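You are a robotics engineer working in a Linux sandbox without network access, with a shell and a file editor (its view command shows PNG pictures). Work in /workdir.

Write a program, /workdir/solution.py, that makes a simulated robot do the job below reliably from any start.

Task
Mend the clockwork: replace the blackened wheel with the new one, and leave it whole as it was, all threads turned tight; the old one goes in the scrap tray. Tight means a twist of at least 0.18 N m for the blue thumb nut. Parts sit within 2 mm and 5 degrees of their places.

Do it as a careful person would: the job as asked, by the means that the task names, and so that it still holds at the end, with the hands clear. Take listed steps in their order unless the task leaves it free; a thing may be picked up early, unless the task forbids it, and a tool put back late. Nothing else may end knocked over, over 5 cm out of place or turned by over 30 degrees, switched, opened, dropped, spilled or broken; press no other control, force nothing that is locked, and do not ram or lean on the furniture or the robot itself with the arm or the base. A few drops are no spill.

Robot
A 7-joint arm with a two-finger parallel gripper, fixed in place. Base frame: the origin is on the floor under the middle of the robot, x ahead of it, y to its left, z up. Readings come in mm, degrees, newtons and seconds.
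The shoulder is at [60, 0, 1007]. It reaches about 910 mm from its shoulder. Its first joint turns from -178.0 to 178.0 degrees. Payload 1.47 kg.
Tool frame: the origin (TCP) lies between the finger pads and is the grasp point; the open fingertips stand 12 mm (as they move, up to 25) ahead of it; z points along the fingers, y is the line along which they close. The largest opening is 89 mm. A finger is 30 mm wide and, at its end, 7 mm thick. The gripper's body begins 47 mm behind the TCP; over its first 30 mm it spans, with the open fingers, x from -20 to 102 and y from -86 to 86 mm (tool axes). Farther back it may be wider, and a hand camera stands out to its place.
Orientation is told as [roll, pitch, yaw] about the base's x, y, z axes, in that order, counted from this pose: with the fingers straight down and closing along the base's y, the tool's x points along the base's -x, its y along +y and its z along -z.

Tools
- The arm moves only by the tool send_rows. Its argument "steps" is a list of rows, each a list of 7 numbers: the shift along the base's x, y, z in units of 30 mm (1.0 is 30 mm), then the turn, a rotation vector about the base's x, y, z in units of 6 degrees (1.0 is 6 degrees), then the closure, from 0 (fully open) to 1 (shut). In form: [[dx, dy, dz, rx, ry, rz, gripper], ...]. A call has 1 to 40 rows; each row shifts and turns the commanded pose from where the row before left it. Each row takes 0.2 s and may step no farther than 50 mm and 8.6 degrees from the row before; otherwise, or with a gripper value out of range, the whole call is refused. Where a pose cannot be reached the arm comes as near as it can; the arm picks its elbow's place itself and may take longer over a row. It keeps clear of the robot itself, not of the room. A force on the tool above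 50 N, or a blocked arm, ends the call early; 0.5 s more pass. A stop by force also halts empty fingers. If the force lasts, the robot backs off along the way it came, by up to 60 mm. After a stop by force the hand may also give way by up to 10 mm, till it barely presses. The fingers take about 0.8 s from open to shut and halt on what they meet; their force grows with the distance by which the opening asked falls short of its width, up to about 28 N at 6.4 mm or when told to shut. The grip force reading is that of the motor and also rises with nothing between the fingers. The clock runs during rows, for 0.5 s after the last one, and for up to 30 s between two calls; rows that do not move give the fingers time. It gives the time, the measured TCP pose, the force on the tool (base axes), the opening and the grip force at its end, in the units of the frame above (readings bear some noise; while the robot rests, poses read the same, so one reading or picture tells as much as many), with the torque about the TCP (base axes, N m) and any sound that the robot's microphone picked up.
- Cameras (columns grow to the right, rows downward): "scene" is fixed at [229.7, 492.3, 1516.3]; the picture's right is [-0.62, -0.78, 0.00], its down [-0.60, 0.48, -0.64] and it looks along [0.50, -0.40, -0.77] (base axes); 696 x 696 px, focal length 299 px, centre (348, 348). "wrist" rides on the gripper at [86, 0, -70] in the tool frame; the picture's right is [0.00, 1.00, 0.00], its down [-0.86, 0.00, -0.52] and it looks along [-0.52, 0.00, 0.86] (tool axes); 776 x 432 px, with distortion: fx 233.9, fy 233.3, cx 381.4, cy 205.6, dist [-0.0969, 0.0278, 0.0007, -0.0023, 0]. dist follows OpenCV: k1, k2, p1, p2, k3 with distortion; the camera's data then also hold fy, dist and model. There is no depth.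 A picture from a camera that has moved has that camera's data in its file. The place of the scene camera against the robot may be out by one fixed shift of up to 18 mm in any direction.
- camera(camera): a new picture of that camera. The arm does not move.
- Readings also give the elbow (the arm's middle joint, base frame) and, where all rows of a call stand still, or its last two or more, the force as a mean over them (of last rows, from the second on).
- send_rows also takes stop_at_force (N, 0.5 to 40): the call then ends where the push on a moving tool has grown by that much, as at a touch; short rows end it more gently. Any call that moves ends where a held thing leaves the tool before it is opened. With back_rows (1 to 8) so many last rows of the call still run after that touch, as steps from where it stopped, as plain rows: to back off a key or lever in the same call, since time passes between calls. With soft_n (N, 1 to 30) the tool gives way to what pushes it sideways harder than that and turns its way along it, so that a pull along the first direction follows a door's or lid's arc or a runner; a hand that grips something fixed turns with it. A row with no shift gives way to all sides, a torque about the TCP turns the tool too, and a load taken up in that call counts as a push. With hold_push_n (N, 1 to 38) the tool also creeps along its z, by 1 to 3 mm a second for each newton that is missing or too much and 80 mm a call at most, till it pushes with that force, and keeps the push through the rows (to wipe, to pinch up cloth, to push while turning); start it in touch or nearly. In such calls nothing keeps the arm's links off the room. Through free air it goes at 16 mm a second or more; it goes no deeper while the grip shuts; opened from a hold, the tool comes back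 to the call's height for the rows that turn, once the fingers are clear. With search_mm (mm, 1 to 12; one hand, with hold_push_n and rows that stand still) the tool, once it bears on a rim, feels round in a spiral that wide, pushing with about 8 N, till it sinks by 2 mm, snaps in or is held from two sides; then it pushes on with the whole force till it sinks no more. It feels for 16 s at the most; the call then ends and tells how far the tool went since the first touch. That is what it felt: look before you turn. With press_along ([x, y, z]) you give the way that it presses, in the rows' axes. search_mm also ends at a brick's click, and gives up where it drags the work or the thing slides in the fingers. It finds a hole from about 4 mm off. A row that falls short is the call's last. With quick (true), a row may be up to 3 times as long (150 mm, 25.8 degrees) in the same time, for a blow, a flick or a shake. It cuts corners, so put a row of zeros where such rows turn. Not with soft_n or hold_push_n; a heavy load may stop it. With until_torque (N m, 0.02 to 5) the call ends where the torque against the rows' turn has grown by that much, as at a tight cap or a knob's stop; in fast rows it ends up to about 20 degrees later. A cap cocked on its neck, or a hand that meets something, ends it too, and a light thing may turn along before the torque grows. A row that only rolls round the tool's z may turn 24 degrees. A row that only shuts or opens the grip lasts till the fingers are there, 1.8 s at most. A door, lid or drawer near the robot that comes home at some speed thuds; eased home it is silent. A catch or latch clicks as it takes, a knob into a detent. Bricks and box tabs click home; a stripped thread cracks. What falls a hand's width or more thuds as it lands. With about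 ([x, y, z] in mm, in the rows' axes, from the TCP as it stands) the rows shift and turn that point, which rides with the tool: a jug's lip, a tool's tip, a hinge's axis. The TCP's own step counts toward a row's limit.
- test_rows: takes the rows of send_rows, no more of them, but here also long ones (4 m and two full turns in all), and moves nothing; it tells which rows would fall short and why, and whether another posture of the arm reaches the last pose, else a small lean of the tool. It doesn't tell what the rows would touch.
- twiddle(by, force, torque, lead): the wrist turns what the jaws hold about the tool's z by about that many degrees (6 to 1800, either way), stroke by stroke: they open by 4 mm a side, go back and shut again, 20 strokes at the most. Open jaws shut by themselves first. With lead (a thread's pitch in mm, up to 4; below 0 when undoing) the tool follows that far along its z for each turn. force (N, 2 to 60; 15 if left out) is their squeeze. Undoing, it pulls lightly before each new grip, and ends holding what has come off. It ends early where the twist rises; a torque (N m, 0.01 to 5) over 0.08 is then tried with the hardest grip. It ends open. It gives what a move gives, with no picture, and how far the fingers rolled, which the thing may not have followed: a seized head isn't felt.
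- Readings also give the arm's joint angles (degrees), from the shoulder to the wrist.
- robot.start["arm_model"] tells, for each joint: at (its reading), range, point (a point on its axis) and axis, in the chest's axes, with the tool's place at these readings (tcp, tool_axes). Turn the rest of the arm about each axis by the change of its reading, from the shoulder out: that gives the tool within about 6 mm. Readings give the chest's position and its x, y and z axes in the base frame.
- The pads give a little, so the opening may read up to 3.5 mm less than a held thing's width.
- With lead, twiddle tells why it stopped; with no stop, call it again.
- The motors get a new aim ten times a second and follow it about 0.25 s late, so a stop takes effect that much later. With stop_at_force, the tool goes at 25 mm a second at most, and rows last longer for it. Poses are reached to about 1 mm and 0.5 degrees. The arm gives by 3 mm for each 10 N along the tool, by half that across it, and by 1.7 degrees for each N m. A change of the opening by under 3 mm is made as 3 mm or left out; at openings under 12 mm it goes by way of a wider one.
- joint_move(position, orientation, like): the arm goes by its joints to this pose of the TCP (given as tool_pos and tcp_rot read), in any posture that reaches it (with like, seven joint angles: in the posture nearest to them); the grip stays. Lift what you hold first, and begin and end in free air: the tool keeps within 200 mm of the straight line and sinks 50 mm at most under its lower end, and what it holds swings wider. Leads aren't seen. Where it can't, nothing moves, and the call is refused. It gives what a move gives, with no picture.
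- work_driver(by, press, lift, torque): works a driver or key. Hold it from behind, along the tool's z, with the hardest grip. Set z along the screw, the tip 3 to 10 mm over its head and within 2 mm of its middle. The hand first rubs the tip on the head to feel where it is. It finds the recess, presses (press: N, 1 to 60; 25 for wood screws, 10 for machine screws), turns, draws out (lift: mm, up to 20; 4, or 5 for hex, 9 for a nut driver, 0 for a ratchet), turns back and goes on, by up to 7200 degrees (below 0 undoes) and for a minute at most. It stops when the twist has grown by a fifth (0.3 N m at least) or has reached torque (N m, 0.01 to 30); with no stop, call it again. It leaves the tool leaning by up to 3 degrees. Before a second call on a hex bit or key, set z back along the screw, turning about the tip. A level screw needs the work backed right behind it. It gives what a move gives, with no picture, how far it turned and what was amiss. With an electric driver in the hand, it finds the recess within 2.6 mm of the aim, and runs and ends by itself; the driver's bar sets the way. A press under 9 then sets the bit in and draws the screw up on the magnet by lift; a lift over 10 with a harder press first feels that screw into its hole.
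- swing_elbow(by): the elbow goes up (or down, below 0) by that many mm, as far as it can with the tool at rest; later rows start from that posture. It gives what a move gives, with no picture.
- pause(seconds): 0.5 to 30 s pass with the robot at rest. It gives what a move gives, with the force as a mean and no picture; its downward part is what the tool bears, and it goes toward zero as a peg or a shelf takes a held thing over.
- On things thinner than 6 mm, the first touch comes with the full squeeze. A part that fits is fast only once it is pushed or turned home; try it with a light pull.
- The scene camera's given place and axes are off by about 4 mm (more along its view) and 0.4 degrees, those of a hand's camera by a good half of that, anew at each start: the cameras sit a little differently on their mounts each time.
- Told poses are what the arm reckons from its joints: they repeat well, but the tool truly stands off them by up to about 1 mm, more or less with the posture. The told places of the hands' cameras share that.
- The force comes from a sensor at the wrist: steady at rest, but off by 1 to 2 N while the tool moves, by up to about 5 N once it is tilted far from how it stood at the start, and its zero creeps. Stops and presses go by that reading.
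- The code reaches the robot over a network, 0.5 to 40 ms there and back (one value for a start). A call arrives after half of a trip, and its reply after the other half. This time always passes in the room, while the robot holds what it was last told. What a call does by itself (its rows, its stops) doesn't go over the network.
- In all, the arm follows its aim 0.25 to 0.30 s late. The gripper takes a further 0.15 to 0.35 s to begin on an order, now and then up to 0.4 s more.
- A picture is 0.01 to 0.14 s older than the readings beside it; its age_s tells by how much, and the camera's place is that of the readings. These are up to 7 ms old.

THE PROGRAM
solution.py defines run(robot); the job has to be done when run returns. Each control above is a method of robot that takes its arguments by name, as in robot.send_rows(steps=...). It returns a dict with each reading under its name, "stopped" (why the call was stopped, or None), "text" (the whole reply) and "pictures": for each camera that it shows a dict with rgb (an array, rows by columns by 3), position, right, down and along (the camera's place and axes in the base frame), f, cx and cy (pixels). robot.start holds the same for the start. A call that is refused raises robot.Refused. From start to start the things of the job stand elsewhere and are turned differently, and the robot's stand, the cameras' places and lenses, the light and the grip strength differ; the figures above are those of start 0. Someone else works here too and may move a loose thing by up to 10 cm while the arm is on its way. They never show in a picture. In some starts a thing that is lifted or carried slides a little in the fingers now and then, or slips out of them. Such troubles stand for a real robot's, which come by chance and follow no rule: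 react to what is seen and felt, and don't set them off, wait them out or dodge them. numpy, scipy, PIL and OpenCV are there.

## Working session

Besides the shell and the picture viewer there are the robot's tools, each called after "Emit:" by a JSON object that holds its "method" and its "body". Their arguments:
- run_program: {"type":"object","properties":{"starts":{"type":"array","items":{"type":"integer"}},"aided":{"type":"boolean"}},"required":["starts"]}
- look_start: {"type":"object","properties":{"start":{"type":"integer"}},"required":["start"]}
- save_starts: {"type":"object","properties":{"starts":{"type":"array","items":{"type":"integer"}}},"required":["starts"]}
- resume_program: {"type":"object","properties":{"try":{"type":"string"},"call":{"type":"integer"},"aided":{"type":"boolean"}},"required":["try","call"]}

Start 0 reads:
time: 0.0
tool_pos: [439.5, -132.5, 1104.4]
tcp_rot: [0.0, 0.0, 0.1]
force: [0.0, 0.1, 0.1]
ft_torque: [0.0, 0.0, 0.0]
opening: 88.7
finger_force: 0.0
joint angles: [-35.0, -14.9, 13.3, 109.4, 3.4, 85.1, 157.5]
elbow: [45.9, 25.0, 1302.9]
chest position: [-0.2, 0.1, 1007.0]
chest axes: [[1.0, 0.0002, 0.0], [-0.0002, 1.0, 0.0], [0.0, 0.0, 1.0]]
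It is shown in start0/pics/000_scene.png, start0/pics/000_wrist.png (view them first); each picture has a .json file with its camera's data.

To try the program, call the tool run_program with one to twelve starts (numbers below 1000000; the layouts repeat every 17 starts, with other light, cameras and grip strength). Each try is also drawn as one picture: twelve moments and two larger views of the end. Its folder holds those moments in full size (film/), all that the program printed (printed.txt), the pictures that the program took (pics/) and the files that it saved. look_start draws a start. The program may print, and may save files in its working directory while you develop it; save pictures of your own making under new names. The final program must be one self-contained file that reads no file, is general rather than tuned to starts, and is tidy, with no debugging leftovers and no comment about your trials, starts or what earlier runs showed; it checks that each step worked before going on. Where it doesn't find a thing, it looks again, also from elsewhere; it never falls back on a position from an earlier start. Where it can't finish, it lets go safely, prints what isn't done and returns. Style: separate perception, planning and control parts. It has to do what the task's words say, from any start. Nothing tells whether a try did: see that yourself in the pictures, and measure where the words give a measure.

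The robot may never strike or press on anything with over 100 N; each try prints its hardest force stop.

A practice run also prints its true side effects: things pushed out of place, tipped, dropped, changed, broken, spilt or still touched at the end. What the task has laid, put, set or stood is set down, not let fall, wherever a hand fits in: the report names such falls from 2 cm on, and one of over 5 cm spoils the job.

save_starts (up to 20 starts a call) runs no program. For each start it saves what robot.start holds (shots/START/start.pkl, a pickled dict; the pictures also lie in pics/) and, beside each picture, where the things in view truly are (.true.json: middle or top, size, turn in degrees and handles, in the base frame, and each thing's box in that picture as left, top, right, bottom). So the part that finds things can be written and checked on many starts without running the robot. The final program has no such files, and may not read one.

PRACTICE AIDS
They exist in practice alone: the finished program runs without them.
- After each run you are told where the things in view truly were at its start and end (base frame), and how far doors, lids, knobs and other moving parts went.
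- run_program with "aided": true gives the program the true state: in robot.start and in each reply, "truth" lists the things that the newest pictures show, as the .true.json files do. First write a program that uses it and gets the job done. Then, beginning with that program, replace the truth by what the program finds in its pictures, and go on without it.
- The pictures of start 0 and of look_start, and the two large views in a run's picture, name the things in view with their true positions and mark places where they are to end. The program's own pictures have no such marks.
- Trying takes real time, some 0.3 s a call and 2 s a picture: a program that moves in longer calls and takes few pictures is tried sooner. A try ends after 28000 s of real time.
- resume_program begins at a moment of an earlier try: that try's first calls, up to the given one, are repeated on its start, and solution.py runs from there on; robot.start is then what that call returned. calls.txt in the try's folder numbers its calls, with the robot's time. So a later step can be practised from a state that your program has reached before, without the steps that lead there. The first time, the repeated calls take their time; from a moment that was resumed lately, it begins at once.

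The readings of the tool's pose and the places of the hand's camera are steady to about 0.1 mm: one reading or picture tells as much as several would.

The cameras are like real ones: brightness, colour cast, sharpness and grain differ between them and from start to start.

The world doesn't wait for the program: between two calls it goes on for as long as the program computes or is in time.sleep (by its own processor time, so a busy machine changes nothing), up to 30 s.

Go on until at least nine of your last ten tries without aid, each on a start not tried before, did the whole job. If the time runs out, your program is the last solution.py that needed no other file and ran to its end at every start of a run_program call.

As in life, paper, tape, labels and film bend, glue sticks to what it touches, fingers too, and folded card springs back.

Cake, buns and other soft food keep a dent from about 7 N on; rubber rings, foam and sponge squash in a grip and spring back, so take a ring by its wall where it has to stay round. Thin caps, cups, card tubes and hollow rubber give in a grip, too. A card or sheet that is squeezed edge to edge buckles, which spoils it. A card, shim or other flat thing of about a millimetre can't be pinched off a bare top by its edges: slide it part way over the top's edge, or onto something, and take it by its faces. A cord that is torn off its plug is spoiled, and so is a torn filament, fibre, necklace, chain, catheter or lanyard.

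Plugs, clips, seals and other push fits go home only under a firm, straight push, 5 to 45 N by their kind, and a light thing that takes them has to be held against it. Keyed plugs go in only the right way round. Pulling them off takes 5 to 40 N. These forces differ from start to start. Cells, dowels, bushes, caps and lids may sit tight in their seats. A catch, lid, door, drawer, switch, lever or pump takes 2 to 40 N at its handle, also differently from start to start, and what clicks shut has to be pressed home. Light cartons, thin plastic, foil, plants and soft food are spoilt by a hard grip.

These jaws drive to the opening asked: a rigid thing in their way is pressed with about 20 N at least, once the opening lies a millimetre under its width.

```bash
cd /workdir && ls -laR . | head -50 && cat start0/pics/*.json && nproc && free -g && python3 -c "import cv2, numpy, scipy; print(cv2.__version__, numpy.__version__, scipy.__version__)"
```

```text
.:
total 16
drwxr-xr-x  4 agent agent 4096 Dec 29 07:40 .
drwxr-xr-x 22 root  root  4096 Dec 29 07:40 ..
drwxr-xr-x  2 agent agent 4096 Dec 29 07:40 pics
drwxr-xr-x  3 agent agent 4096 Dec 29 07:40 start0

./pics:
total 8
drwxr-xr-x 2 agent agent 4096 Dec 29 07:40 .
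drwxr-xr-x 4 agent agent 4096 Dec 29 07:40 ..

./start0:
total 12
drwxr-xr-x 3 agent agent 4096 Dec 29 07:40 .
drwxr-xr-x 4 agent agent 4096 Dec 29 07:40 ..
drwxr-xr-x 2 agent agent 4096 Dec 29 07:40 pics

./start0/pics:
total 1220
drwxr-xr-x 2 agent agent   4096 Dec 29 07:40 .
drwxr-xr-x 3 agent agent   4096 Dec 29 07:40 ..
-rw-r--r-- 1 agent agent    196 Jan  1  1970 000_scene.json
-rw-r--r-- 1 agent agent 789241 Jan  1  1970 000_scene.png
-rw-r--r-- 1 agent agent    273 Jan  1  1970 000_wrist.json
-rw-r--r-- 1 agent agent 441718 Jan  1  1970 000_wrist.png
{"position": [229.7, 492.3, 1516.3], "right": [-0.6213, -0.7836, 0.0], "down": [-0.6015, 0.4769, -0.641], "along": [0.5023, -0.3982, -0.7676], "f": 299.1, "cx": 348.0, "cy": 348.0, "age_s": 0.029}{"position": [353.5, -133.8, 1175.3], "right": [-0.0031, 1.0, 0.0018], "down": [0.8561, 0.0017, 0.5169], "along": [0.5169, 0.0031, -0.8561], "f": 233.9, "cx": 381.4, "cy": 205.6, "fy": 233.3, "dist": [-0.0969, 0.0278, 0.0007, -0.0023, 0], "model": "radial", "age_s": 0.025}2
               total        used        free      shared  buff/cache   available
Mem:               3           0           3           0           0           3
Swap:              0           0           0
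4.12.0 2.3.5 1.16.1
```

View /workdir/start0/pics/000_scene.png

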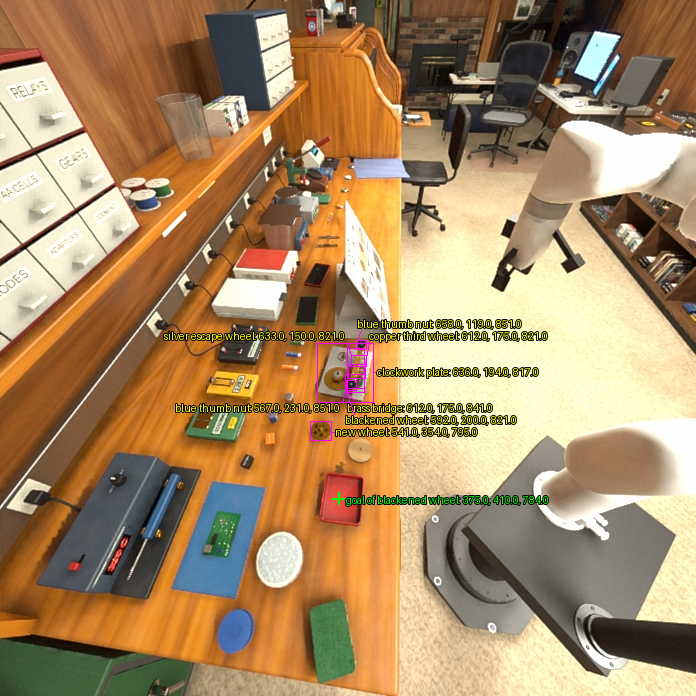

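View /workdir/start0/pics/000_wrist.png

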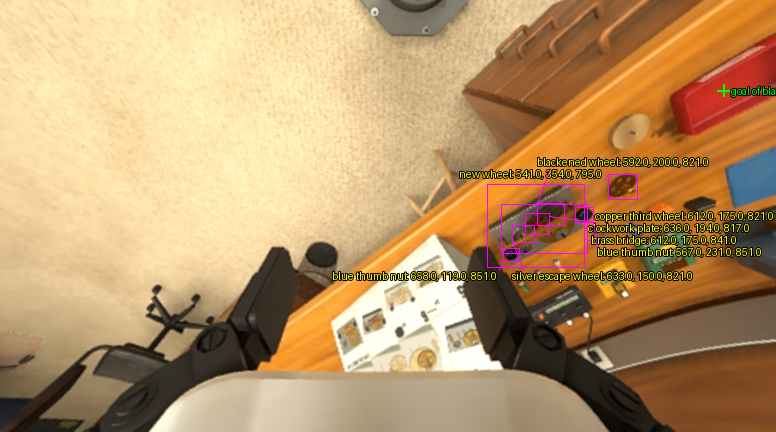

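Emit:
{"method": "save_starts", "body": {"starts": [0,1,2,3,4,5,6,7,8,9,10,11,12,13,14,15,16]}}

```text
shots/0: start.pkl, pics/000_scene.true.json, pics/000_wrist.true.json
shots/1: start.pkl, pics/000_scene.true.json, pics/000_wrist.true.json
shots/2: start.pkl, pics/000_scene.true.json, pics/000_wrist.true.json
shots/3: start.pkl, pics/000_scene.true.json, pics/000_wrist.true.json
shots/4: start.pkl, pics/000_scene.true.json, pics/000_wrist.true.json
shots/5: start.pkl, pics/000_scene.true.json, pics/000_wrist.true.json
shots/6: start.pkl, pics/000_scene.true.json, pics/000_wrist.true.json
shots/7: start.pkl, pics/000_scene.true.json, pics/000_wrist.true.json
shots/8: start.pkl, pics/000_scene.true.json, pics/000_wrist.true.json
shots/9: start.pkl, pics/000_scene.true.json, pics/000_wrist.true.json
shots/10: start.pkl, pics/000_scene.true.json, pics/000_wrist.true.json
shots/11: start.pkl, pics/000_scene.true.json, pics/000_wrist.true.json
shots/12: start.pkl, pics/000_scene.true.json, pics/000_wrist.true.json
shots/13: start.pkl, pics/000_scene.true.json, pics/000_wrist.true.json
shots/14: start.pkl, pics/000_scene.true.json, pics/000_wrist.true.json
shots/15: start.pkl, pics/000_scene.true.json, pics/000_wrist.true.json
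shots/16: start.pkl, pics/000_scene.true.json, pics/000_wrist.true.json
```

```bash
cd /workdir && ls -R shots/0 && cat shots/0/pics/000_scene.true.json && echo && python3 -c "
import pickle
s=pickle.load(open('shots/0/start.pkl','rb'))
for k,v in s.items():
    if k=='pictures':
        for c,p in v.items(): print(c,{a:(b if a!='rgb' else b.shape) for a,b in p.items()})
    else: print(k,':',v)
"
```

```text
shots/0:
pics
start.pkl

shots/0/pics:
000_scene.json
000_scene.png
000_scene.true.json
000_wrist.json
000_wrist.png
000_wrist.true.json
{"time_s": 0.0, "things": [{"name": "clockwork plate", "centre": [636.0, 194.0, 817.0], "size": [172.0, 128.0, 75.0], "yaw": -51.0, "tilt": 0, "foot_top_z": [780.0, 855.0], "box": [317, 343, 373, 402]}, {"name": "new wheel", "centre": [541.0, 354.0, 795.0], "size": [51.0, 51.0, 30.0], "yaw": 154.0, "tilt": 0, "foot_top_z": [780.0, 810.0], "box": [310, 421, 331, 440]}, {"name": "copper third wheel", "centre": [612.0, 175.0, 821.0], "size": [47.0, 47.0, 30.0], "yaw": -51.0, "tilt": 0, "foot_top_z": [806.0, 836.0], "box": [348, 364, 365, 378]}, {"name": "silver escape wheel", "centre": [633.0, 150.0, 821.0], "size": [41.0, 41.0, 30.0], "yaw": -51.0, "tilt": 0, "foot_top_z": [806.0, 836.0], "box": [351, 355, 366, 366]}, {"name": "brass bridge", "centre": [612.0, 175.0, 841.0], "size": [168.0, 16.0, 8.0], "yaw": -51.0, "tilt": 0, "foot_top_z": [837.0, 845.0], "box": [347, 348, 364, 392]}, {"name": "blue thumb nut", "centre": [567.0, 231.0, 851.0], "size": [26.0, 25.0, 13.0], "yaw": -51.0, "tilt": 0, "foot_top_z": [845.0, 858.0], "box": [346, 380, 356, 390]}, {"name": "blue thumb nut", "centre": [658.0, 119.0, 851.0], "size": [26.0, 25.0, 13.0], "yaw": -51.0, "tilt": 0, "foot_top_z": [845.0, 858.0], "box": [357, 340, 366, 349]}, {"name":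 "blackened wheel", "centre": [592.0, 200.0, 821.0], "size": [51.0, 51.0, 30.0], "yaw": -51.0, "tilt": 0, "foot_top_z": [806.0, 836.0], "box": [345, 374, 364, 388]}, {"name": "clock scrap", "top": [375.0, 410.0, 784.0], "size": [94.0, 84.0], "yaw": -45.0}]}
stopped : None
text : time: 0.0
tool_pos: [439.5, -132.5, 1104.4]
tcp_rot: [0.0, 0.0, 0.1]
force: [0.0, 0.1, 0.1]
ft_torque: [0.0, 0.0, 0.0]
opening: 88.7
finger_force: 0.0
joint angles: [-35.0, -14.9, 13.3, 109.4, 3.4, 85.1, 157.5]
elbow: [45.9, 25.0, 1302.9]
chest position: [-0.2, 0.1, 1007.0]
chest axes: [[1.0, 0.0002, 0.0], [-0.0002, 1.0, 0.0], [0.0, 0.0, 1.0]]
time : 0.0
tool_pos : [439.5, -132.5, 1104.4]
tcp_rot : [0.0, 0.0, 0.1]
force : [0.0, 0.1, 0.1]
ft_torque : [0.0, 0.0, 0.0]
opening : 88.7
finger_force : 0.0
joint angles : [-35.0, -14.9, 13.3, 109.4, 3.4, 85.1, 157.5]
elbow : [45.9, 25.0, 1302.9]
chest position : [-0.2, 0.1, 1007.0]
chest axes : [[1.0, 0.0002, 0.0], [-0.0002, 1.0, 0.0], [0.0, 0.0, 1.0]]
scene {'position': array([ 229.7,  492.3, 1516.3]), 'right': array([-0.6213, -0.7836,  0.    ]), 'down': array([-0.6015,  0.4769, -0.641 ]), 'along': array([ 0.5023, -0.3982, -0.7676]), 'f': 299.1, 'cx': 348.0, 'cy': 348.0, 'age_s': 0.029, 'rgb': (696, 696, 3)}
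wrist {'position': array([ 353.5, -133.8, 1175.3]), 'right': array([-0.0031,  1.    ,  0.0018]), 'down': array([0.8561, 0.0017, 0.5169]), 'along': array([ 0.5169,  0.0031, -0.8561]), 'f': 233.9, 'cx': 381.4, 'cy': 205.6, 'fy': 233.3, 'dist': array([-0.0969,  0.0278,  0.0007, -0.0023,  0.    ]), 'model': 'radial', 'age_s': 0.025, 'rgb': (432, 776, 3)}
arm_model : {'at': [-34.99, -14.88, 13.29, 109.42, 3.45, 85.07, 157.51], 'range': [[-175.0, 175.0], [-116.0, 118.0], [-175.0, 175.0], [-3.0, 181.0], [-175.0, 175.0], [-95.0, 178.0], [-175.0, 175.0]], 'point': [[60.0, 0.0, 0.0], [60.0, 0.0, 0.0], [-1.6, 43.1, 283.2], [45.7, 24.7, 296.3], [369.1, -103.7, 344.0], [369.1, -103.7, 344.0], [439.4, -132.6, 247.1]], 'axis': [[0.0, 0.0, 1.0], [0.5734, 0.8193, 0.0], [-0.2104, 0.1473, 0.9665], [0.376, 0.9247, -0.059], [0.921, -0.38, -0.0857], [0.3814, 0.9244, 0.0009], [0.0007, 0.0007, -1.0]], 'slides': [False, False, False, False, False, False, False], 'tcp': [439.5, -132.5, 97.3], 'tool_axes': [[-1.0, -0.0012, -0.0007], [-0.0012, 1.0, 0.0007], [0.0007, 0.0007, -1.0]]}
```

```bash
cd /workdir && python3 -c "
import pickle,json
for i in range(17):
    s=pickle.load(open(f'shots/{i}/start.pkl','rb'))
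    print('==',i,s['tool_pos'],s['tcp_rot'],s['chest position'],s['joint angles'], 'scene',s['pictures']['scene']['position'],s['pictures']['scene']['f'],s['pictures']['scene']['rgb'].shape,'wrist',s['pictures']['wrist']['f'],s['pictures']['wrist']['rgb'].shape)
    t=json.load(open(f'shots/{i}/pics/000_scene.true.json'))
    for th in t['things']:
        print('   ',th['name'],th.get('centre',th.get('top')),th['size'],th['yaw'],th.get('foot_top_z'),th.get('box'))
"
```

```text
== 0 [439.5, -132.5, 1104.4] [0.0, 0.0, 0.1] [-0.2, 0.1, 1007.0] [-35.0, -14.9, 13.3, 109.4, 3.4, 85.1, 157.5] scene [ 229.7  492.3 1516.3] 299.1 (696, 696, 3) wrist 233.9 (432, 776, 3)
    clockwork plate [636.0, 194.0, 817.0] [172.0, 128.0, 75.0] -51.0 [780.0, 855.0] [317, 343, 373, 402]
    new wheel [541.0, 354.0, 795.0] [51.0, 51.0, 30.0] 154.0 [780.0, 810.0] [310, 421, 331, 440]
    copper third wheel [612.0, 175.0, 821.0] [47.0, 47.0, 30.0] -51.0 [806.0, 836.0] [348, 364, 365, 378]
    silver escape wheel [633.0, 150.0, 821.0] [41.0, 41.0, 30.0] -51.0 [806.0, 836.0] [351, 355, 366, 366]
    brass bridge [612.0, 175.0, 841.0] [168.0, 16.0, 8.0] -51.0 [837.0, 845.0] [347, 348, 364, 392]
    blue thumb nut [567.0, 231.0, 851.0] [26.0, 25.0, 13.0] -51.0 [845.0, 858.0] [346, 380, 356, 390]
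    blue thumb nut [658.0, 119.0, 851.0] [26.0, 25.0, 13.0] -51.0 [845.0, 858.0] [357, 340, 366, 349]
    blackened wheel [592.0, 200.0, 821.0] [51.0, 51.0, 30.0] -51.0 [806.0, 836.0] [345, 374, 364, 388]
    clock scrap [375.0, 410.0, 784.0] [94.0, 84.0] -45.0 None None
== 1 [398.0, 64.2, 1104.8] [-0.1, 0.1, 0.1] [-0.0, 0.2, 1006.9] [82.8, -45.0, -45.1, 116.4, -30.4, 97.7, -137.1] scene [  57.   640.8 1515.7] 318.6 (696, 696, 3) wrist 233.9 (432, 776, 3)
    clockwork plate [673.0, 173.0, 817.0] [172.0, 128.0, 75.0] -9.0 [780.0, 855.0] [251, 271, 315, 320]
    new wheel [498.0, 222.0, 795.0] [51.0, 51.0, 30.0] 27.0 [780.0, 810.0] [306, 324, 324, 338]
    copper third wheel [669.0, 144.0, 821.0] [47.0, 47.0, 30.0] -9.0 [806.0, 836.0] [281, 280, 294, 291]
    silver escape wheel [700.0, 139.0, 821.0] [41.0, 41.0, 30.0] -9.0 [806.0, 836.0] [276, 275, 289, 284]
    brass bridge [669.0, 144.0, 841.0] [168.0, 16.0, 8.0] -9.0 [837.0, 845.0] [272, 269, 307, 295]
    blue thumb nut [597.0, 155.0, 851.0] [26.0, 25.0, 13.0] -9.0 [845.0, 858.0] [298, 285, 307, 293]
    blue thumb nut [740.0, 133.0, 851.0] [26.0, 25.0, 13.0] -9.0 [845.0, 858.0] [270, 263, 278, 270]
    blackened wheel [637.0, 149.0, 821.0] [51.0, 51.0, 30.0] -9.0 [806.0, 836.0] [287, 288, 301, 298]
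    clock scrap [375.0, 410.0, 784.0] [94.0, 84.0] -45.0 None None
    wheel stand [435.0, 308.0, 791.0] [60.0, 60.0, 22.0] -135.0 [780.0, 802.0] [301, 351, 323, 371]
== 2 [420.6, 206.8, 1040.2] [0.0, -0.1, 0.1] [-0.1, -0.2, 1007.0] [67.1, -15.0, -33.1, 117.8, -8.4, 74.9, -143.0] scene [  59.8  642.5 1356.4] 266.9 (696, 696, 3) wrist 233.9 (432, 776, 3)
    clockwork plate [757.0, 102.0, 817.0] [172.0, 128.0, 75.0] -26.0 [780.0, 855.0] [329, 247, 372, 282]
    new wheel [573.0, 186.0, 805.0] [51.0, 51.0, 30.0] 180.0 [790.0, 820.0] [356, 292, 372, 305]
    copper third wheel [743.0, 75.0, 821.0] [47.0, 47.0, 30.0] -26.0 [806.0, 836.0] [351, 256, 364, 263]
    silver escape wheel [772.0, 61.0, 821.0] [41.0, 41.0, 30.0] -26.0 [806.0, 836.0] [350, 250, 362, 256]
    brass bridge [743.0, 75.0, 841.0] [168.0, 16.0, 8.0] -26.0 [837.0, 845.0] [351, 243, 365, 268]
    blue thumb nut [679.0, 107.0, 851.0] [26.0, 25.0, 13.0] -26.0 [845.0, 858.0] [359, 258, 366, 265]
    blue thumb nut [808.0, 43.0, 851.0] [26.0, 25.0, 13.0] -26.0 [845.0, 858.0] [350, 237, 357, 243]
    blackened wheel [715.0, 89.0, 821.0] [51.0, 51.0, 30.0] -26.0 [806.0, 836.0] [352, 262, 367, 270]
    clock scrap [516.0, 340.0, 784.0] [94.0, 84.0] -45.0 None None
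    wheel stand [570.0, 213.0, 791.0] [60.0, 60.0, 22.0] -143.0 [780.0, 802.0] [348, 299, 367, 313]
    scrap tray [516.0, 340.0, 791.0] [100.0, 90.0, 22.0] -45.0 [780.0, 802.0] [317, 316, 353, 347]
    sponge [350.0, 492.0, 796.0] [95.0, 65.0, 32.0] -25.0 [780.0, 812.0] [308, 377, 341, 421]
    flux remover pad [505.0, 506.0, 795.0] [90.0, 90.0, 31.0] -45.0 [780.0, 811.0] [269, 345, 306, 377]
    relay [739.0, 400.0, 790.0] [32.0, 20.0, 20.0] -30.0 [780.0, 800.0] [277, 295, 285, 306]
== 3 [449.4, 96.5, 1104.7] [0.0, -0.1, 0.0] [0.2, 0.1, 1007.0] [89.1, -32.7, -54.8, 108.1, -26.2, 91.9, -141.9] scene [  55.9  636.  1519.3] 311.1 (696, 696, 3) wrist 233.9 (432, 776, 3)
    clockwork plate [602.0, 26.0, 817.0] [172.0, 128.0, 75.0] -13.0 [780.0, 855.0] [237, 354, 299, 397]
    new wheel [523.0, 254.0, 795.0] [51.0, 51.0, 30.0] -180.0 [780.0, 810.0] [236, 427, 256, 443]
    copper third wheel [595.0, -4.0, 821.0] [47.0, 47.0, 30.0] -13.0 [806.0, 836.0] [267, 363, 279, 370]
    silver escape wheel [626.0, -11.0, 821.0] [41.0, 41.0, 30.0] -13.0 [806.0, 836.0] [261, 358, 272, 366]
    brass bridge [595.0, -4.0, 841.0] [168.0, 16.0, 8.0] -13.0 [837.0, 845.0] [255, 351, 293, 372]
    blue thumb nut [525.0, 13.0, 851.0] [26.0, 25.0, 13.0] -13.0 [845.0, 858.0] [284, 362, 292, 370]
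    blue thumb nut [665.0, -20.0, 851.0] [26.0, 25.0, 13.0] -13.0 [845.0, 858.0] [254, 346, 262, 353]
    blackened wheel [564.0, 4.0, 821.0] [51.0, 51.0, 30.0] -13.0 [806.0, 836.0] [273, 366, 287, 376]
    clock scrap [339.0, 304.0, 784.0] [94.0, 84.0] -45.0 None None
    wheel stand [399.0, 202.0, 791.0] [60.0, 60.0, 22.0] -135.0 [780.0, 802.0] [283, 426, 304, 446]
    scrap tray [339.0, 304.0, 791.0] [100.0, 90.0, 22.0] -45.0 [780.0, 802.0] [271, 450, 315, 498]
    small motor [633.0, 265.0, 798.0] [30.0, 24.0, 37.0] -45.0 [780.0, 817.0] [206, 418, 217, 431]
    capacitor [612.0, 329.0, 795.0] [28.0, 22.0, 30.0] -45.0 [780.0, 810.0] [196, 437, 207, 451]
    relay [562.0, 364.0, 790.0] [32.0, 20.0, 20.0] -30.0 [780.0, 800.0] [201, 454, 213, 469]
    double-a battery [728.0, 205.0, 787.0] [14.0, 14.0, 50.0] -45.0 [780.0, 793.0] [193, 397, 211, 406]
== 4 [292.9, 398.3, 1114.0] [-0.1, 0.0, 0.1] [-0.0, -0.2, 1007.2] [59.3, -2.5, 0.4, 95.6, -0.1, 87.0, -120.4] scene [ 400.  -631.8 1365. ] 318.5 (696, 696, 3) wrist 233.9 (432, 776, 3)
    clockwork plate [590.0, 141.0, 817.0] [172.0, 128.0, 75.0] -26.0 [780.0, 855.0] [378, 431, 449, 478]
    new wheel [482.0, 262.0, 795.0] [51.0, 51.0, 30.0] 131.0 [780.0, 810.0] [364, 425, 381, 437]
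    copper third wheel [577.0, 114.0, 821.0] [47.0, 47.0, 30.0] -26.0 [806.0, 836.0] [403, 447, 420, 459]
    silver escape wheel [606.0, 100.0, 821.0] [41.0, 41.0, 30.0] -26.0 [806.0, 836.0] [415, 450, 432, 461]
    brass bridge [577.0, 114.0, 841.0] [168.0, 16.0, 8.0] -26.0 [837.0, 845.0] [382, 437, 444, 456]
    blue thumb nut [512.0, 146.0, 851.0] [26.0, 25.0, 13.0] -26.0 [845.0, 858.0] [383, 431, 392, 439]
    blue thumb nut [642.0, 83.0, 851.0] [26.0, 25.0, 13.0] -26.0 [845.0, 858.0] [434, 444, 445, 453]
    blackened wheel [548.0, 128.0, 821.0] [51.0, 51.0, 30.0] -26.0 [806.0, 836.0] [391, 445, 410, 458]
    clock scrap [339.0, 375.0, 784.0] [94.0, 84.0] -45.0 None None
    scrap tray [339.0, 375.0, 791.0] [100.0, 90.0, 22.0] -45.0 [780.0, 802.0] [312, 402, 348, 425]
    flux remover pad [329.0, 541.0, 795.0] [90.0, 90.0, 31.0] -45.0 [780.0, 811.0] [318, 383, 340, 399]
    sponge [173.0, 527.0, 796.0] [95.0, 65.0, 32.0] -25.0 [780.0, 812.0] [276, 384, 304, 401]
    wheel stand [399.0, 272.0, 791.0] [60.0, 60.0, 22.0] -135.0 [780.0, 802.0] [338, 424, 356, 437]
    solder reel [286.0, 654.0, 794.0] [56.0, 56.0, 28.0] -45.0 [780.0, 808.0] [314, 374, 327, 385]
    relay [562.0, 435.0, 790.0] [32.0, 20.0, 20.0] -30.0 [780.0, 800.0] [386, 400, 395, 409]
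    faulty circuit board [445.0, 615.0, 790.0] [80.0, 55.0, 13.0] -45.0 [784.0, 797.0] [346, 380, 369, 390]
== 5 [413.9, 207.4, 1066.9] [0.0, 0.0, 0.0] [-0.0, 0.2, 1007.1] [63.5, -15.6, -28.7, 114.5, -7.5, 79.3, -142.9] scene [ 407.8  489.1 1517.2] 260.8 (696, 696, 3) wrist 233.9 (432, 776, 3)
    clockwork plate [758.0, 122.0, 817.0] [172.0, 128.0, 75.0] -51.0 [780.0, 855.0] [306, 366, 347, 412]
    new wheel [617.0, 94.0, 795.0] [51.0, 51.0, 30.0] 125.0 [780.0, 810.0] [358, 398, 374, 413]
    copper third wheel [735.0, 103.0, 821.0] [47.0, 47.0, 30.0] -51.0 [806.0, 836.0] [328, 379, 343, 390]
    silver escape wheel [755.0, 78.0, 821.0] [41.0, 41.0, 30.0] -51.0 [806.0, 836.0] [328, 371, 341, 380]
    brass bridge [735.0, 103.0, 841.0] [168.0, 16.0, 8.0] -51.0 [837.0, 845.0] [332, 364, 338, 403]
    blue thumb nut [690.0, 158.0, 851.0] [26.0, 25.0, 13.0] -51.0 [845.0, 858.0] [331, 392, 340, 401]
    blue thumb nut [781.0, 47.0, 851.0] [26.0, 25.0, 13.0] -51.0 [845.0, 858.0] [330, 357, 338, 364]
    blackened wheel [715.0, 127.0, 821.0] [51.0, 51.0, 30.0] -51.0 [806.0, 836.0] [327, 386, 343, 399]
    clock scrap [481.0, 304.0, 784.0] [94.0, 84.0] -45.0 None None
    scrap tray [481.0, 304.0, 791.0] [100.0, 90.0, 22.0] -45.0 [780.0, 802.0] [346, 466, 388, 515]
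    wheel stand [541.0, 202.0, 791.0] [60.0, 60.0, 22.0] -135.0 [780.0, 802.0] [358, 435, 378, 456]
    sponge [315.0, 456.0, 796.0] [95.0, 65.0, 32.0] -25.0 [780.0, 812.0] [370, 574, 424, 655]
    flux remover pad [470.0, 470.0, 795.0] [90.0, 90.0, 31.0] -45.0 [780.0, 811.0] [308, 534, 351, 588]
    relay [704.0, 364.0, 790.0] [32.0, 20.0, 20.0] -30.0 [780.0, 800.0] [282, 450, 292, 465]
== 6 [380.8, 374.9, 1072.4] [0.0, -0.1, 0.1] [-0.1, 0.0, 1007.2] [48.9, 2.8, 0.6, 96.3, -0.1, 80.8, -130.6] scene [ 228.4 -634.7 1362.9] 292.8 (696, 696, 3) wrist 233.9 (432, 776, 3)
    clockwork plate [629.0, 172.0, 817.0] [172.0, 128.0, 75.0] -94.0 [780.0, 855.0] [312, 372, 364, 408]
    new wheel [518.0, 304.0, 795.0] [51.0, 51.0, 30.0] 33.0 [780.0, 810.0] [288, 376, 302, 386]
    copper third wheel [599.0, 175.0, 821.0] [47.0, 47.0, 30.0] -94.0 [806.0, 836.0] [322, 382, 330, 389]
    silver escape wheel [596.0, 143.0, 821.0] [41.0, 41.0, 30.0] -94.0 [806.0, 836.0] [326, 385, 335, 395]
    brass bridge [599.0, 175.0, 841.0] [168.0, 16.0, 8.0] -94.0 [837.0, 845.0] [319, 370, 340, 394]
    blue thumb nut [604.0, 246.0, 851.0] [26.0, 25.0, 13.0] -94.0 [845.0, 858.0] [318, 365, 325, 371]
    blue thumb nut [593.0, 103.0, 851.0] [26.0, 25.0, 13.0] -94.0 [845.0, 858.0] [333, 384, 341, 391]
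    blackened wheel [601.0, 206.0, 821.0] [51.0, 51.0, 30.0] -94.0 [806.0, 836.0] [318, 378, 333, 386]
    clock scrap [375.0, 410.0, 784.0] [94.0, 84.0] -45.0 None None
    scrap tray [375.0, 410.0, 791.0] [100.0, 90.0, 22.0] -45.0 [780.0, 802.0] [232, 368, 267, 387]
    wheel stand [435.0, 308.0, 791.0] [60.0, 60.0, 22.0] -135.0 [780.0, 802.0] [264, 382, 282, 393]
    flux remover pad [364.0, 576.0, 795.0] [90.0, 90.0, 31.0] -45.0 [780.0, 811.0] [228, 352, 250, 367]
    relay [597.0, 470.0, 790.0] [32.0, 20.0, 20.0] -30.0 [780.0, 800.0] [296, 356, 303, 362]
    sponge [208.0, 562.0, 796.0] [95.0, 65.0, 32.0] -25.0 [780.0, 812.0] [183, 362, 214, 377]
    suspect relay [583.0, 541.0, 790.0] [32.0, 20.0, 20.0] -55.0 [780.0, 800.0] [287, 350, 295, 357]
    capacitor [647.0, 435.0, 795.0] [28.0, 22.0, 30.0] -45.0 [780.0, 810.0] [311, 354, 316, 363]
== 7 [372.2, 252.0, 1083.0] [0.0, 0.0, 0.0] [-0.0, -0.0, 1007.0] [43.4, -15.0, -3.9, 113.5, -1.0, 81.5, -140.2] scene [ 221.5  637.6 1516.5] 265.7 (696, 696, 3) wrist 233.9 (432, 776, 3)
    clockwork plate [714.0, 115.0, 817.0] [172.0, 128.0, 75.0] -76.0 [780.0, 855.0] [198, 338, 246, 384]
    new wheel [525.0, 157.0, 795.0] [51.0, 51.0, 30.0] 37.0 [780.0, 810.0] [266, 372, 283, 385]
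    copper third wheel [684.0, 108.0, 821.0] [47.0, 47.0, 30.0] -76.0 [806.0, 836.0] [224, 352, 239, 362]
    silver escape wheel [692.0, 77.0, 821.0] [41.0, 41.0, 30.0] -76.0 [806.0, 836.0] [226, 344, 239, 353]
    brass bridge [684.0, 108.0, 841.0] [168.0, 16.0, 8.0] -76.0 [837.0, 845.0] [222, 336, 236, 374]
    blue thumb nut [667.0, 178.0, 851.0] [26.0, 25.0, 13.0] -76.0 [845.0, 858.0] [219, 363, 229, 372]
    blue thumb nut [701.0, 38.0, 851.0] [26.0, 25.0, 13.0] -76.0 [845.0, 858.0] [227, 331, 236, 338]
    blackened wheel [677.0, 140.0, 821.0] [51.0, 51.0, 30.0] -76.0 [806.0, 836.0] [228, 359, 239, 372]
    clock scrap [445.0, 339.0, 784.0] [94.0, 84.0] -45.0 None None
    scrap tray [445.0, 339.0, 791.0] [100.0, 90.0, 22.0] -45.0 [780.0, 802.0] [260, 411, 305, 457]
    wheel stand [506.0, 237.0, 791.0] [60.0, 60.0, 22.0] -135.0 [780.0, 802.0] [263, 391, 283, 410]
    sponge [279.0, 491.0, 796.0] [95.0, 65.0, 32.0] -25.0 [780.0, 812.0] [309, 478, 355, 527]
    flux remover pad [435.0, 506.0, 795.0] [90.0, 90.0, 31.0] -45.0 [780.0, 811.0] [247, 478, 287, 522]
    relay [668.0, 400.0, 790.0] [32.0, 20.0, 20.0] -30.0 [780.0, 800.0] [190, 438, 205, 452]
== 8 [473.6, 89.3, 1062.8] [0.0, 0.0, 0.0] [-0.0, -0.1, 1007.2] [91.8, -31.5, -62.2, 111.3, -27.6, 85.3, -143.9] scene [ 220.7 -633.3 1521.5] 347.3 (696, 696, 3) wrist 233.9 (432, 776, 3)
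    clockwork plate [659.0, 127.0, 817.0] [172.0, 128.0, 75.0] -38.0 [780.0, 855.0] [447, 408, 518, 459]
    new wheel [530.0, 213.0, 795.0] [51.0, 51.0, 30.0] 104.0 [780.0, 810.0] [423, 409, 440, 422]
    copper third wheel [641.0, 103.0, 821.0] [47.0, 47.0, 30.0] -38.0 [806.0, 836.0] [471, 427, 489, 439]
    silver escape wheel [666.0, 83.0, 821.0] [41.0, 41.0, 30.0] -38.0 [806.0, 836.0] [484, 431, 500, 442]
    brass bridge [641.0, 103.0, 841.0] [168.0, 16.0, 8.0] -38.0 [837.0, 845.0] [452, 415, 512, 441]
    blue thumb nut [584.0, 147.0, 851.0] [26.0, 25.0, 13.0] -38.0 [845.0, 858.0] [453, 409, 463, 418]
    blue thumb nut [698.0, 59.0, 851.0] [26.0, 25.0, 13.0] -38.0 [845.0, 858.0] [503, 429, 514, 438]
    blackened wheel [616.0, 123.0, 821.0] [51.0, 51.0, 30.0] -38.0 [806.0, 836.0] [459, 423, 478, 436]
    clock scrap [410.0, 375.0, 784.0] [94.0, 84.0] -45.0 None None
    wheel stand [470.0, 272.0, 791.0] [60.0, 60.0, 22.0] -135.0 [780.0, 802.0] [401, 398, 419, 412]
    scrap tray [410.0, 375.0, 791.0] [100.0, 90.0, 22.0] -45.0 [780.0, 802.0] [370, 374, 406, 399]
    small motor [704.0, 336.0, 798.0] [30.0, 24.0, 37.0] -45.0 [780.0, 817.0] [468, 385, 476, 395]
== 9 [429.8, 316.1, 1057.4] [-0.1, 0.1, 0.1] [-0.1, -0.0, 1007.0] [38.5, 1.4, 2.1, 100.4, -0.1, 78.3, -139.5] scene [  61.9 -489.4 1360.3] 337.0 (696, 696, 3) wrist 233.9 (432, 776, 3)
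    clockwork plate [705.0, -21.0, 817.0] [172.0, 128.0, 75.0] -2.0 [780.0, 855.0] [339, 331, 411, 377]
    new wheel [516.0, 47.0, 796.0] [51.0, 51.0, 30.0] -124.0 [774.0, 818.0] [301, 368, 321, 384]
    copper third wheel [704.0, -51.0, 821.0] [47.0, 47.0, 30.0] -2.0 [806.0, 836.0] [379, 347, 393, 356]
    silver escape wheel [736.0, -52.0, 821.0] [41.0, 41.0, 30.0] -2.0 [806.0, 836.0] [386, 341, 399, 350]
    brass bridge [704.0, -51.0, 841.0] [168.0, 16.0, 8.0] -2.0 [837.0, 845.0] [362, 333, 405, 359]
    blue thumb nut [632.0, -48.0, 851.0] [26.0, 25.0, 13.0] -2.0 [845.0, 858.0] [362, 347, 372, 356]
    blue thumb nut [776.0, -53.0, 851.0] [26.0, 25.0, 13.0] -2.0 [845.0, 858.0] [396, 327, 405, 334]
    blackened wheel [672.0, -49.0, 821.0] [51.0, 51.0, 30.0] -2.0 [806.0, 836.0] [369, 351, 386, 363]
    clock scrap [442.0, 173.0, 784.0] [94.0, 84.0] -37.0 None None
    flux remover pad [435.0, 364.0, 795.0] [90.0, 90.0, 31.0] -45.0 [780.0, 811.0] [203, 332, 236, 355]
    sponge [279.0, 350.0, 796.0] [95.0, 65.0, 32.0] -25.0 [780.0, 812.0] [149, 354, 191, 384]
    scrap tray [442.0, 173.0, 791.0] [100.0, 90.0, 22.0] -37.0 [780.0, 802.0] [240, 355, 279, 384]
    solder reel [392.0, 477.0, 794.0] [56.0, 56.0, 28.0] -45.0 [780.0, 808.0] [177, 327, 199, 344]
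    faulty circuit board [552.0, 438.0, 790.0] [80.0, 55.0, 13.0] -45.0 [784.0, 797.0] [225, 318, 253, 328]
    silicone mat [552.0, 438.0, 782.0] [200.0, 130.0, 4.0] -45.0 [780.0, 784.0] [204, 313, 272, 335]
    suspect relay [654.0, 329.0, 790.0] [32.0, 20.0, 20.0] -55.0 [780.0, 800.0] [279, 317, 289, 325]
== 10 [391.0, 16.1, 1095.9] [0.1, -0.1, -0.1] [-0.1, -0.0, 1007.1] [84.9, -56.5, -45.7, 118.8, -38.0, 104.1, -135.3] scene [ 405.5  639.  1516.3] 316.1 (696, 696, 3) wrist 233.9 (432, 776, 3)
    clockwork plate [673.0, 119.0, 817.0] [172.0, 128.0, 75.0] -24.0 [780.0, 855.0] [308, 319, 378, 381]
    new wheel [547.0, 296.0, 795.0] [51.0, 51.0, 30.0] -35.0 [780.0, 810.0] [345, 410, 366, 429]
    copper third wheel [661.0, 92.0, 821.0] [47.0, 47.0, 30.0] -24.0 [806.0, 836.0] [342, 336, 358, 348]
    silver escape wheel [690.0, 79.0, 821.0] [41.0, 41.0, 30.0] -24.0 [806.0, 836.0] [336, 329, 350, 340]
    brass bridge [661.0, 92.0, 841.0] [168.0, 16.0, 8.0] -24.0 [837.0, 845.0] [330, 322, 372, 356]
    blue thumb nut [595.0, 120.0, 851.0] [26.0, 25.0, 13.0] -24.0 [845.0, 858.0] [363, 344, 372, 353]
    blue thumb nut [727.0, 63.0, 851.0] [26.0, 25.0, 13.0] -24.0 [845.0, 858.0] [330, 316, 339, 324]
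    blackened wheel [632.0, 104.0, 821.0] [51.0, 51.0, 30.0] -24.0 [806.0, 836.0] [348, 344, 365, 357]
    clock scrap [445.0, 339.0, 784.0] [94.0, 84.0] -45.0 None None
    wheel stand [506.0, 237.0, 791.0] [60.0, 60.0, 22.0] -135.0 [780.0, 802.0] [367, 397, 391, 419]
== 11 [443.0, -33.9, 1047.9] [0.0, -0.1, 0.1] [-0.0, -0.1, 1007.0] [76.6, -47.3, -56.6, 119.4, -37.9, 91.0, -150.1] scene [  54.7  485.5 1519.3] 322.4 (696, 696, 3) wrist 233.9 (432, 776, 3)
    clockwork plate [667.0, -21.0, 817.0] [172.0, 128.0, 75.0] -21.0 [780.0, 855.0] [175, 375, 244, 433]
    new wheel [559.0, 146.0, 795.0] [51.0, 51.0, 30.0] -145.0 [780.0, 810.0] [194, 453, 216, 472]
    copper third wheel [656.0, -49.0, 821.0] [47.0, 47.0, 30.0] -21.0 [806.0, 836.0] [208, 388, 226, 401]
    silver escape wheel [686.0, -60.0, 821.0] [41.0, 41.0, 30.0] -21.0 [806.0, 836.0] [203, 383, 218, 394]
    brass bridge [656.0, -49.0, 841.0] [168.0, 16.0, 8.0] -21.0 [837.0, 845.0] [200, 378, 234, 404]
    blue thumb nut [589.0, -22.0, 851.0] [26.0, 25.0, 13.0] -21.0 [845.0, 858.0] [223, 393, 233, 402]
    blue thumb nut [723.0, -75.0, 851.0] [26.0, 25.0, 13.0] -21.0 [845.0, 858.0] [196, 372, 206, 380]
    blackened wheel [626.0, -37.0, 821.0] [51.0, 51.0, 30.0] -21.0 [806.0, 836.0] [214, 397, 228, 408]
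    clock scrap [445.0, 198.0, 784.0] [94.0, 84.0] -45.0 None None
    wheel stand [506.0, 96.0, 791.0] [60.0, 60.0, 22.0] -135.0 [780.0, 802.0] [222, 442, 246, 464]
    scrap tray [445.0, 198.0, 791.0] [100.0, 90.0, 22.0] -45.0 [780.0, 802.0] [207, 467, 254, 522]
    small motor [739.0, 159.0, 798.0] [30.0, 24.0, 37.0] -45.0 [780.0, 817.0] [138, 440, 152, 454]
    relay [668.0, 258.0, 790.0] [32.0, 20.0, 20.0] -30.0 [780.0, 800.0] [129, 480, 144, 497]
== 12 [380.7, 92.3, 1103.9] [0.0, 0.0, 0.0] [-0.1, -0.1, 1007.0] [81.0, -43.1, -41.4, 118.7, -27.0, 95.7, -134.6] scene [ 227.   489.1 1356.9] 279.3 (696, 696, 3) wrist 233.9 (432, 776, 3)
    clockwork plate [717.0, 174.0, 817.0] [172.0, 128.0, 75.0] -37.0 [780.0, 855.0] [232, 320, 287, 376]
    new wheel [604.0, 301.0, 795.0] [51.0, 51.0, 30.0] 46.0 [780.0, 810.0] [245, 391, 267, 410]
    copper third wheel [700.0, 150.0, 821.0] [47.0, 47.0, 30.0] -37.0 [806.0, 836.0] [259, 332, 277, 346]
    silver escape wheel [725.0, 131.0, 821.0] [41.0, 41.0, 30.0] -37.0 [806.0, 836.0] [258, 325, 273, 336]
    brass bridge [700.0, 150.0, 841.0] [168.0, 16.0, 8.0] -37.0 [837.0, 845.0] [259, 317, 275, 356]
    blue thumb nut [642.0, 193.0, 851.0] [26.0, 25.0, 13.0] -37.0 [845.0, 858.0] [265, 343, 276, 353]
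    blue thumb nut [758.0, 107.0, 851.0] [26.0, 25.0, 13.0] -37.0 [845.0, 858.0] [256, 309, 266, 318]
    blackened wheel [674.0, 169.0, 821.0] [51.0, 51.0, 30.0] -37.0 [806.0, 836.0] [260, 341, 280, 356]
    clock scrap [445.0, 339.0, 784.0] [94.0, 84.0] -45.0 None None
    wheel stand [506.0, 237.0, 791.0] [60.0, 60.0, 22.0] -135.0 [780.0, 802.0] [292, 389, 317, 412]
    scrap tray [445.0, 339.0, 791.0] [100.0, 90.0, 22.0] -45.0 [780.0, 802.0] [273, 420, 320, 476]
== 13 [451.6, -99.1, 1037.4] [0.0, 0.0, 0.1] [-0.0, 0.1, 1006.9] [-42.0, -16.1, 24.4, 120.4, 6.8, 74.5, 159.6] scene [ 228.3 -638.5 1358.1] 329.8 (696, 696, 3) wrist 233.9 (432, 776, 3)
    clockwork plate [735.0, 62.0, 817.0] [172.0, 128.0, 75.0] -25.0 [780.0, 855.0] [316, 284, 379, 317]
    new wheel [562.0, 130.0, 795.0] [51.0, 51.0, 30.0] 139.0 [780.0, 810.0] [277, 304, 295, 317]
    copper third wheel [722.0, 35.0, 821.0] [47.0, 47.0, 30.0] -25.0 [806.0, 836.0] [340, 295, 356, 304]
    silver escape wheel [751.0, 21.0, 821.0] [41.0, 41.0, 30.0] -25.0 [806.0, 836.0] [351, 294, 366, 303]
    brass bridge [722.0, 35.0, 841.0] [168.0, 16.0, 8.0] -25.0 [837.0, 845.0] [319, 288, 376, 299]
    blue thumb nut [657.0, 65.0, 851.0] [26.0, 25.0, 13.0] -25.0 [845.0, 858.0] [319, 288, 328, 296]
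    blue thumb nut [788.0, 5.0, 851.0] [26.0, 25.0, 13.0] -25.0 [845.0, 858.0] [368, 283, 377, 291]
    blackened wheel [693.0, 48.0, 821.0] [51.0, 51.0, 30.0] -25.0 [806.0, 836.0] [328, 297, 346, 307]
    clock scrap [410.0, 304.0, 784.0] [94.0, 84.0] -45.0 None None
    wheel stand [470.0, 202.0, 791.0] [60.0, 60.0, 22.0] -135.0 [780.0, 802.0] [237, 304, 258, 318]
== 14 [350.3, 132.6, 1044.1] [0.0, 0.0, 0.0] [0.1, -0.1, 1007.1] [62.6, -36.9, -28.4, 132.5, -16.8, 81.4, -138.2] scene [  61.2  494.7 1516.3] 342.8 (696, 696, 3) wrist 233.9 (432, 776, 3)
    clockwork plate [723.0, 154.0, 817.0] [172.0, 128.0, 75.0] -94.0 [780.0, 855.0] [319, 289, 389, 335]
    new wheel [593.0, 350.0, 795.0] [51.0, 51.0, 30.0] 165.0 [780.0, 810.0] [299, 360, 319, 377]
    copper third wheel [693.0, 156.0, 821.0] [47.0, 47.0, 30.0] -94.0 [806.0, 836.0] [349, 310, 366, 319]
    silver escape wheel [690.0, 124.0, 821.0] [41.0, 41.0, 30.0] -94.0 [806.0, 836.0] [360, 306, 375, 315]
    brass bridge [693.0, 156.0, 841.0] [168.0, 16.0, 8.0] -94.0 [837.0, 845.0] [329, 299, 385, 318]
    blue thumb nut [698.0, 228.0, 851.0] [26.0, 25.0, 13.0] -94.0 [845.0, 858.0] [329, 307, 338, 316]
    blue thumb nut [687.0, 84.0, 851.0] [26.0, 25.0, 13.0] -94.0 [845.0, 858.0] [376, 294, 385, 302]
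    blackened wheel [695.0, 188.0, 821.0] [51.0, 51.0, 30.0] -94.0 [806.0, 836.0] [338, 312, 356, 325]
    clock scrap [445.0, 410.0, 784.0] [94.0, 84.0] -45.0 None None
    wheel stand [506.0, 308.0, 791.0] [60.0, 60.0, 22.0] -135.0 [780.0, 802.0] [325, 377, 349, 399]
    scrap tray [445.0, 410.0, 791.0] [100.0, 90.0, 22.0] -45.0 [780.0, 802.0] [282, 398, 332, 447]
== 15 [406.1, -73.2, 1108.3] [0.0, 0.0, 0.0] [-0.1, 0.0, 1007.0] [-93.4, -49.6, 48.3, 113.6, 35.5, 101.8, 131.0] scene [ 406.8  637.3 1518.4] 334.8 (696, 696, 3) wrist 233.9 (432, 776, 3)
    clockwork plate [698.0, 78.0, 817.0] [172.0, 128.0, 75.0] -18.0 [780.0, 855.0] [312, 361, 387, 425]
    new wheel [634.0, 272.0, 795.0] [51.0, 51.0, 30.0] -67.0 [780.0, 810.0] [324, 451, 346, 472]
    copper third wheel [688.0, 50.0, 821.0] [47.0, 47.0, 30.0] -18.0 [806.0, 836.0] [348, 381, 363, 390]
    silver escape wheel [719.0, 39.0, 821.0] [41.0, 41.0, 30.0] -18.0 [806.0, 836.0] [341, 372, 355, 382]
    brass bridge [688.0, 50.0, 841.0] [168.0, 16.0, 8.0] -18.0 [837.0, 845.0] [335, 365, 381, 397]
    blue thumb nut [620.0, 72.0, 851.0] [26.0, 25.0, 13.0] -18.0 [845.0, 858.0] [371, 385, 381, 394]
    blue thumb nut [757.0, 27.0, 851.0] [26.0, 25.0, 13.0] -18.0 [845.0, 858.0] [335, 358, 344, 367]
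    blackened wheel [658.0, 60.0, 821.0] [51.0, 51.0, 30.0] -18.0 [806.0, 836.0] [355, 387, 373, 399]
    clock scrap [481.0, 304.0, 784.0] [94.0, 84.0] -45.0 None None
    wheel stand [541.0, 202.0, 791.0] [60.0, 60.0, 22.0] -135.0 [780.0, 802.0] [370, 443, 395, 467]
== 16 [389.4, 250.1, 1079.9] [0.0, -0.1, 0.0] [-0.1, -0.1, 1007.1] [43.8, -12.7, -5.7, 111.8, -1.3, 80.8, -141.6] scene [ 225.3  490.2 1355.4] 312.4 (696, 696, 3) wrist 233.9 (432, 776, 3)
    clockwork plate [737.0, 178.0, 817.0] [172.0, 128.0, 75.0] -14.0 [780.0, 855.0] [181, 276, 268, 343]
    new wheel [595.0, 394.0, 795.0] [51.0, 51.0, 30.0] 20.0 [780.0, 810.0] [195, 396, 223, 422]
    copper third wheel [730.0, 149.0, 821.0] [47.0, 47.0, 30.0] -14.0 [806.0, 836.0] [222, 287, 244, 303]
    silver escape wheel [761.0, 141.0, 821.0] [41.0, 41.0, 30.0] -14.0 [806.0, 836.0] [215, 280, 234, 294]
    brass bridge [730.0, 149.0, 841.0] [168.0, 16.0, 8.0] -14.0 [837.0, 845.0] [209, 273, 256, 309]
    blue thumb nut [660.0, 166.0, 851.0] [26.0, 25.0, 13.0] -14.0 [845.0, 858.0] [241, 294, 254, 306]
    blue thumb nut [799.0, 131.0, 851.0] [26.0, 25.0, 13.0] -14.0 [845.0, 858.0] [205, 265, 217, 275]
    blackened wheel [699.0, 156.0, 821.0] [51.0, 51.0, 30.0] -14.0 [806.0, 836.0] [230, 298, 248, 312]
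    clock scrap [445.0, 410.0, 784.0] [94.0, 84.0] -45.0 None None
    wheel stand [506.0, 308.0, 791.0] [60.0, 60.0, 22.0] -135.0 [780.0, 802.0] [257, 380, 288, 409]
    scrap tray [445.0, 410.0, 791.0] [100.0, 90.0, 22.0] -45.0 [780.0, 802.0] [236, 419, 295, 488]
    flux remover pad [435.0, 576.0, 795.0] [90.0, 90.0, 31.0] -45.0 [780.0, 811.0] [169, 518, 236, 591]
    sponge [279.0, 562.0, 796.0] [95.0, 65.0, 32.0] -25.0 [780.0, 812.0] [258, 558, 331, 661]
```

```bash
cd /workdir && mkdir -p dev && python3 -c "
import pickle,cv2,numpy as np
ims=[]
for i in range(17):
    s=pickle.load(open(f'shots/{i}/start.pkl','rb'))
    im=s['pictures']['scene']['rgb'][:,:,::-1].copy()
    im=cv2.resize(im,(600,600),interpolation=cv2.INTER_AREA)
    cv2.putText(im,str(i),(10,30),0,1,(0,255,0),2)
    ims.append(im)
ims.append(np.zeros_like(ims[0]))
for k in range(3):
    cv2.imwrite(f'dev/m{k}.png',np.vstack([np.hstack(ims[6*k:6*k+3]),np.hstack(ims[6*k+3:6*k+6])]))
"
```

```text
(no output)
```

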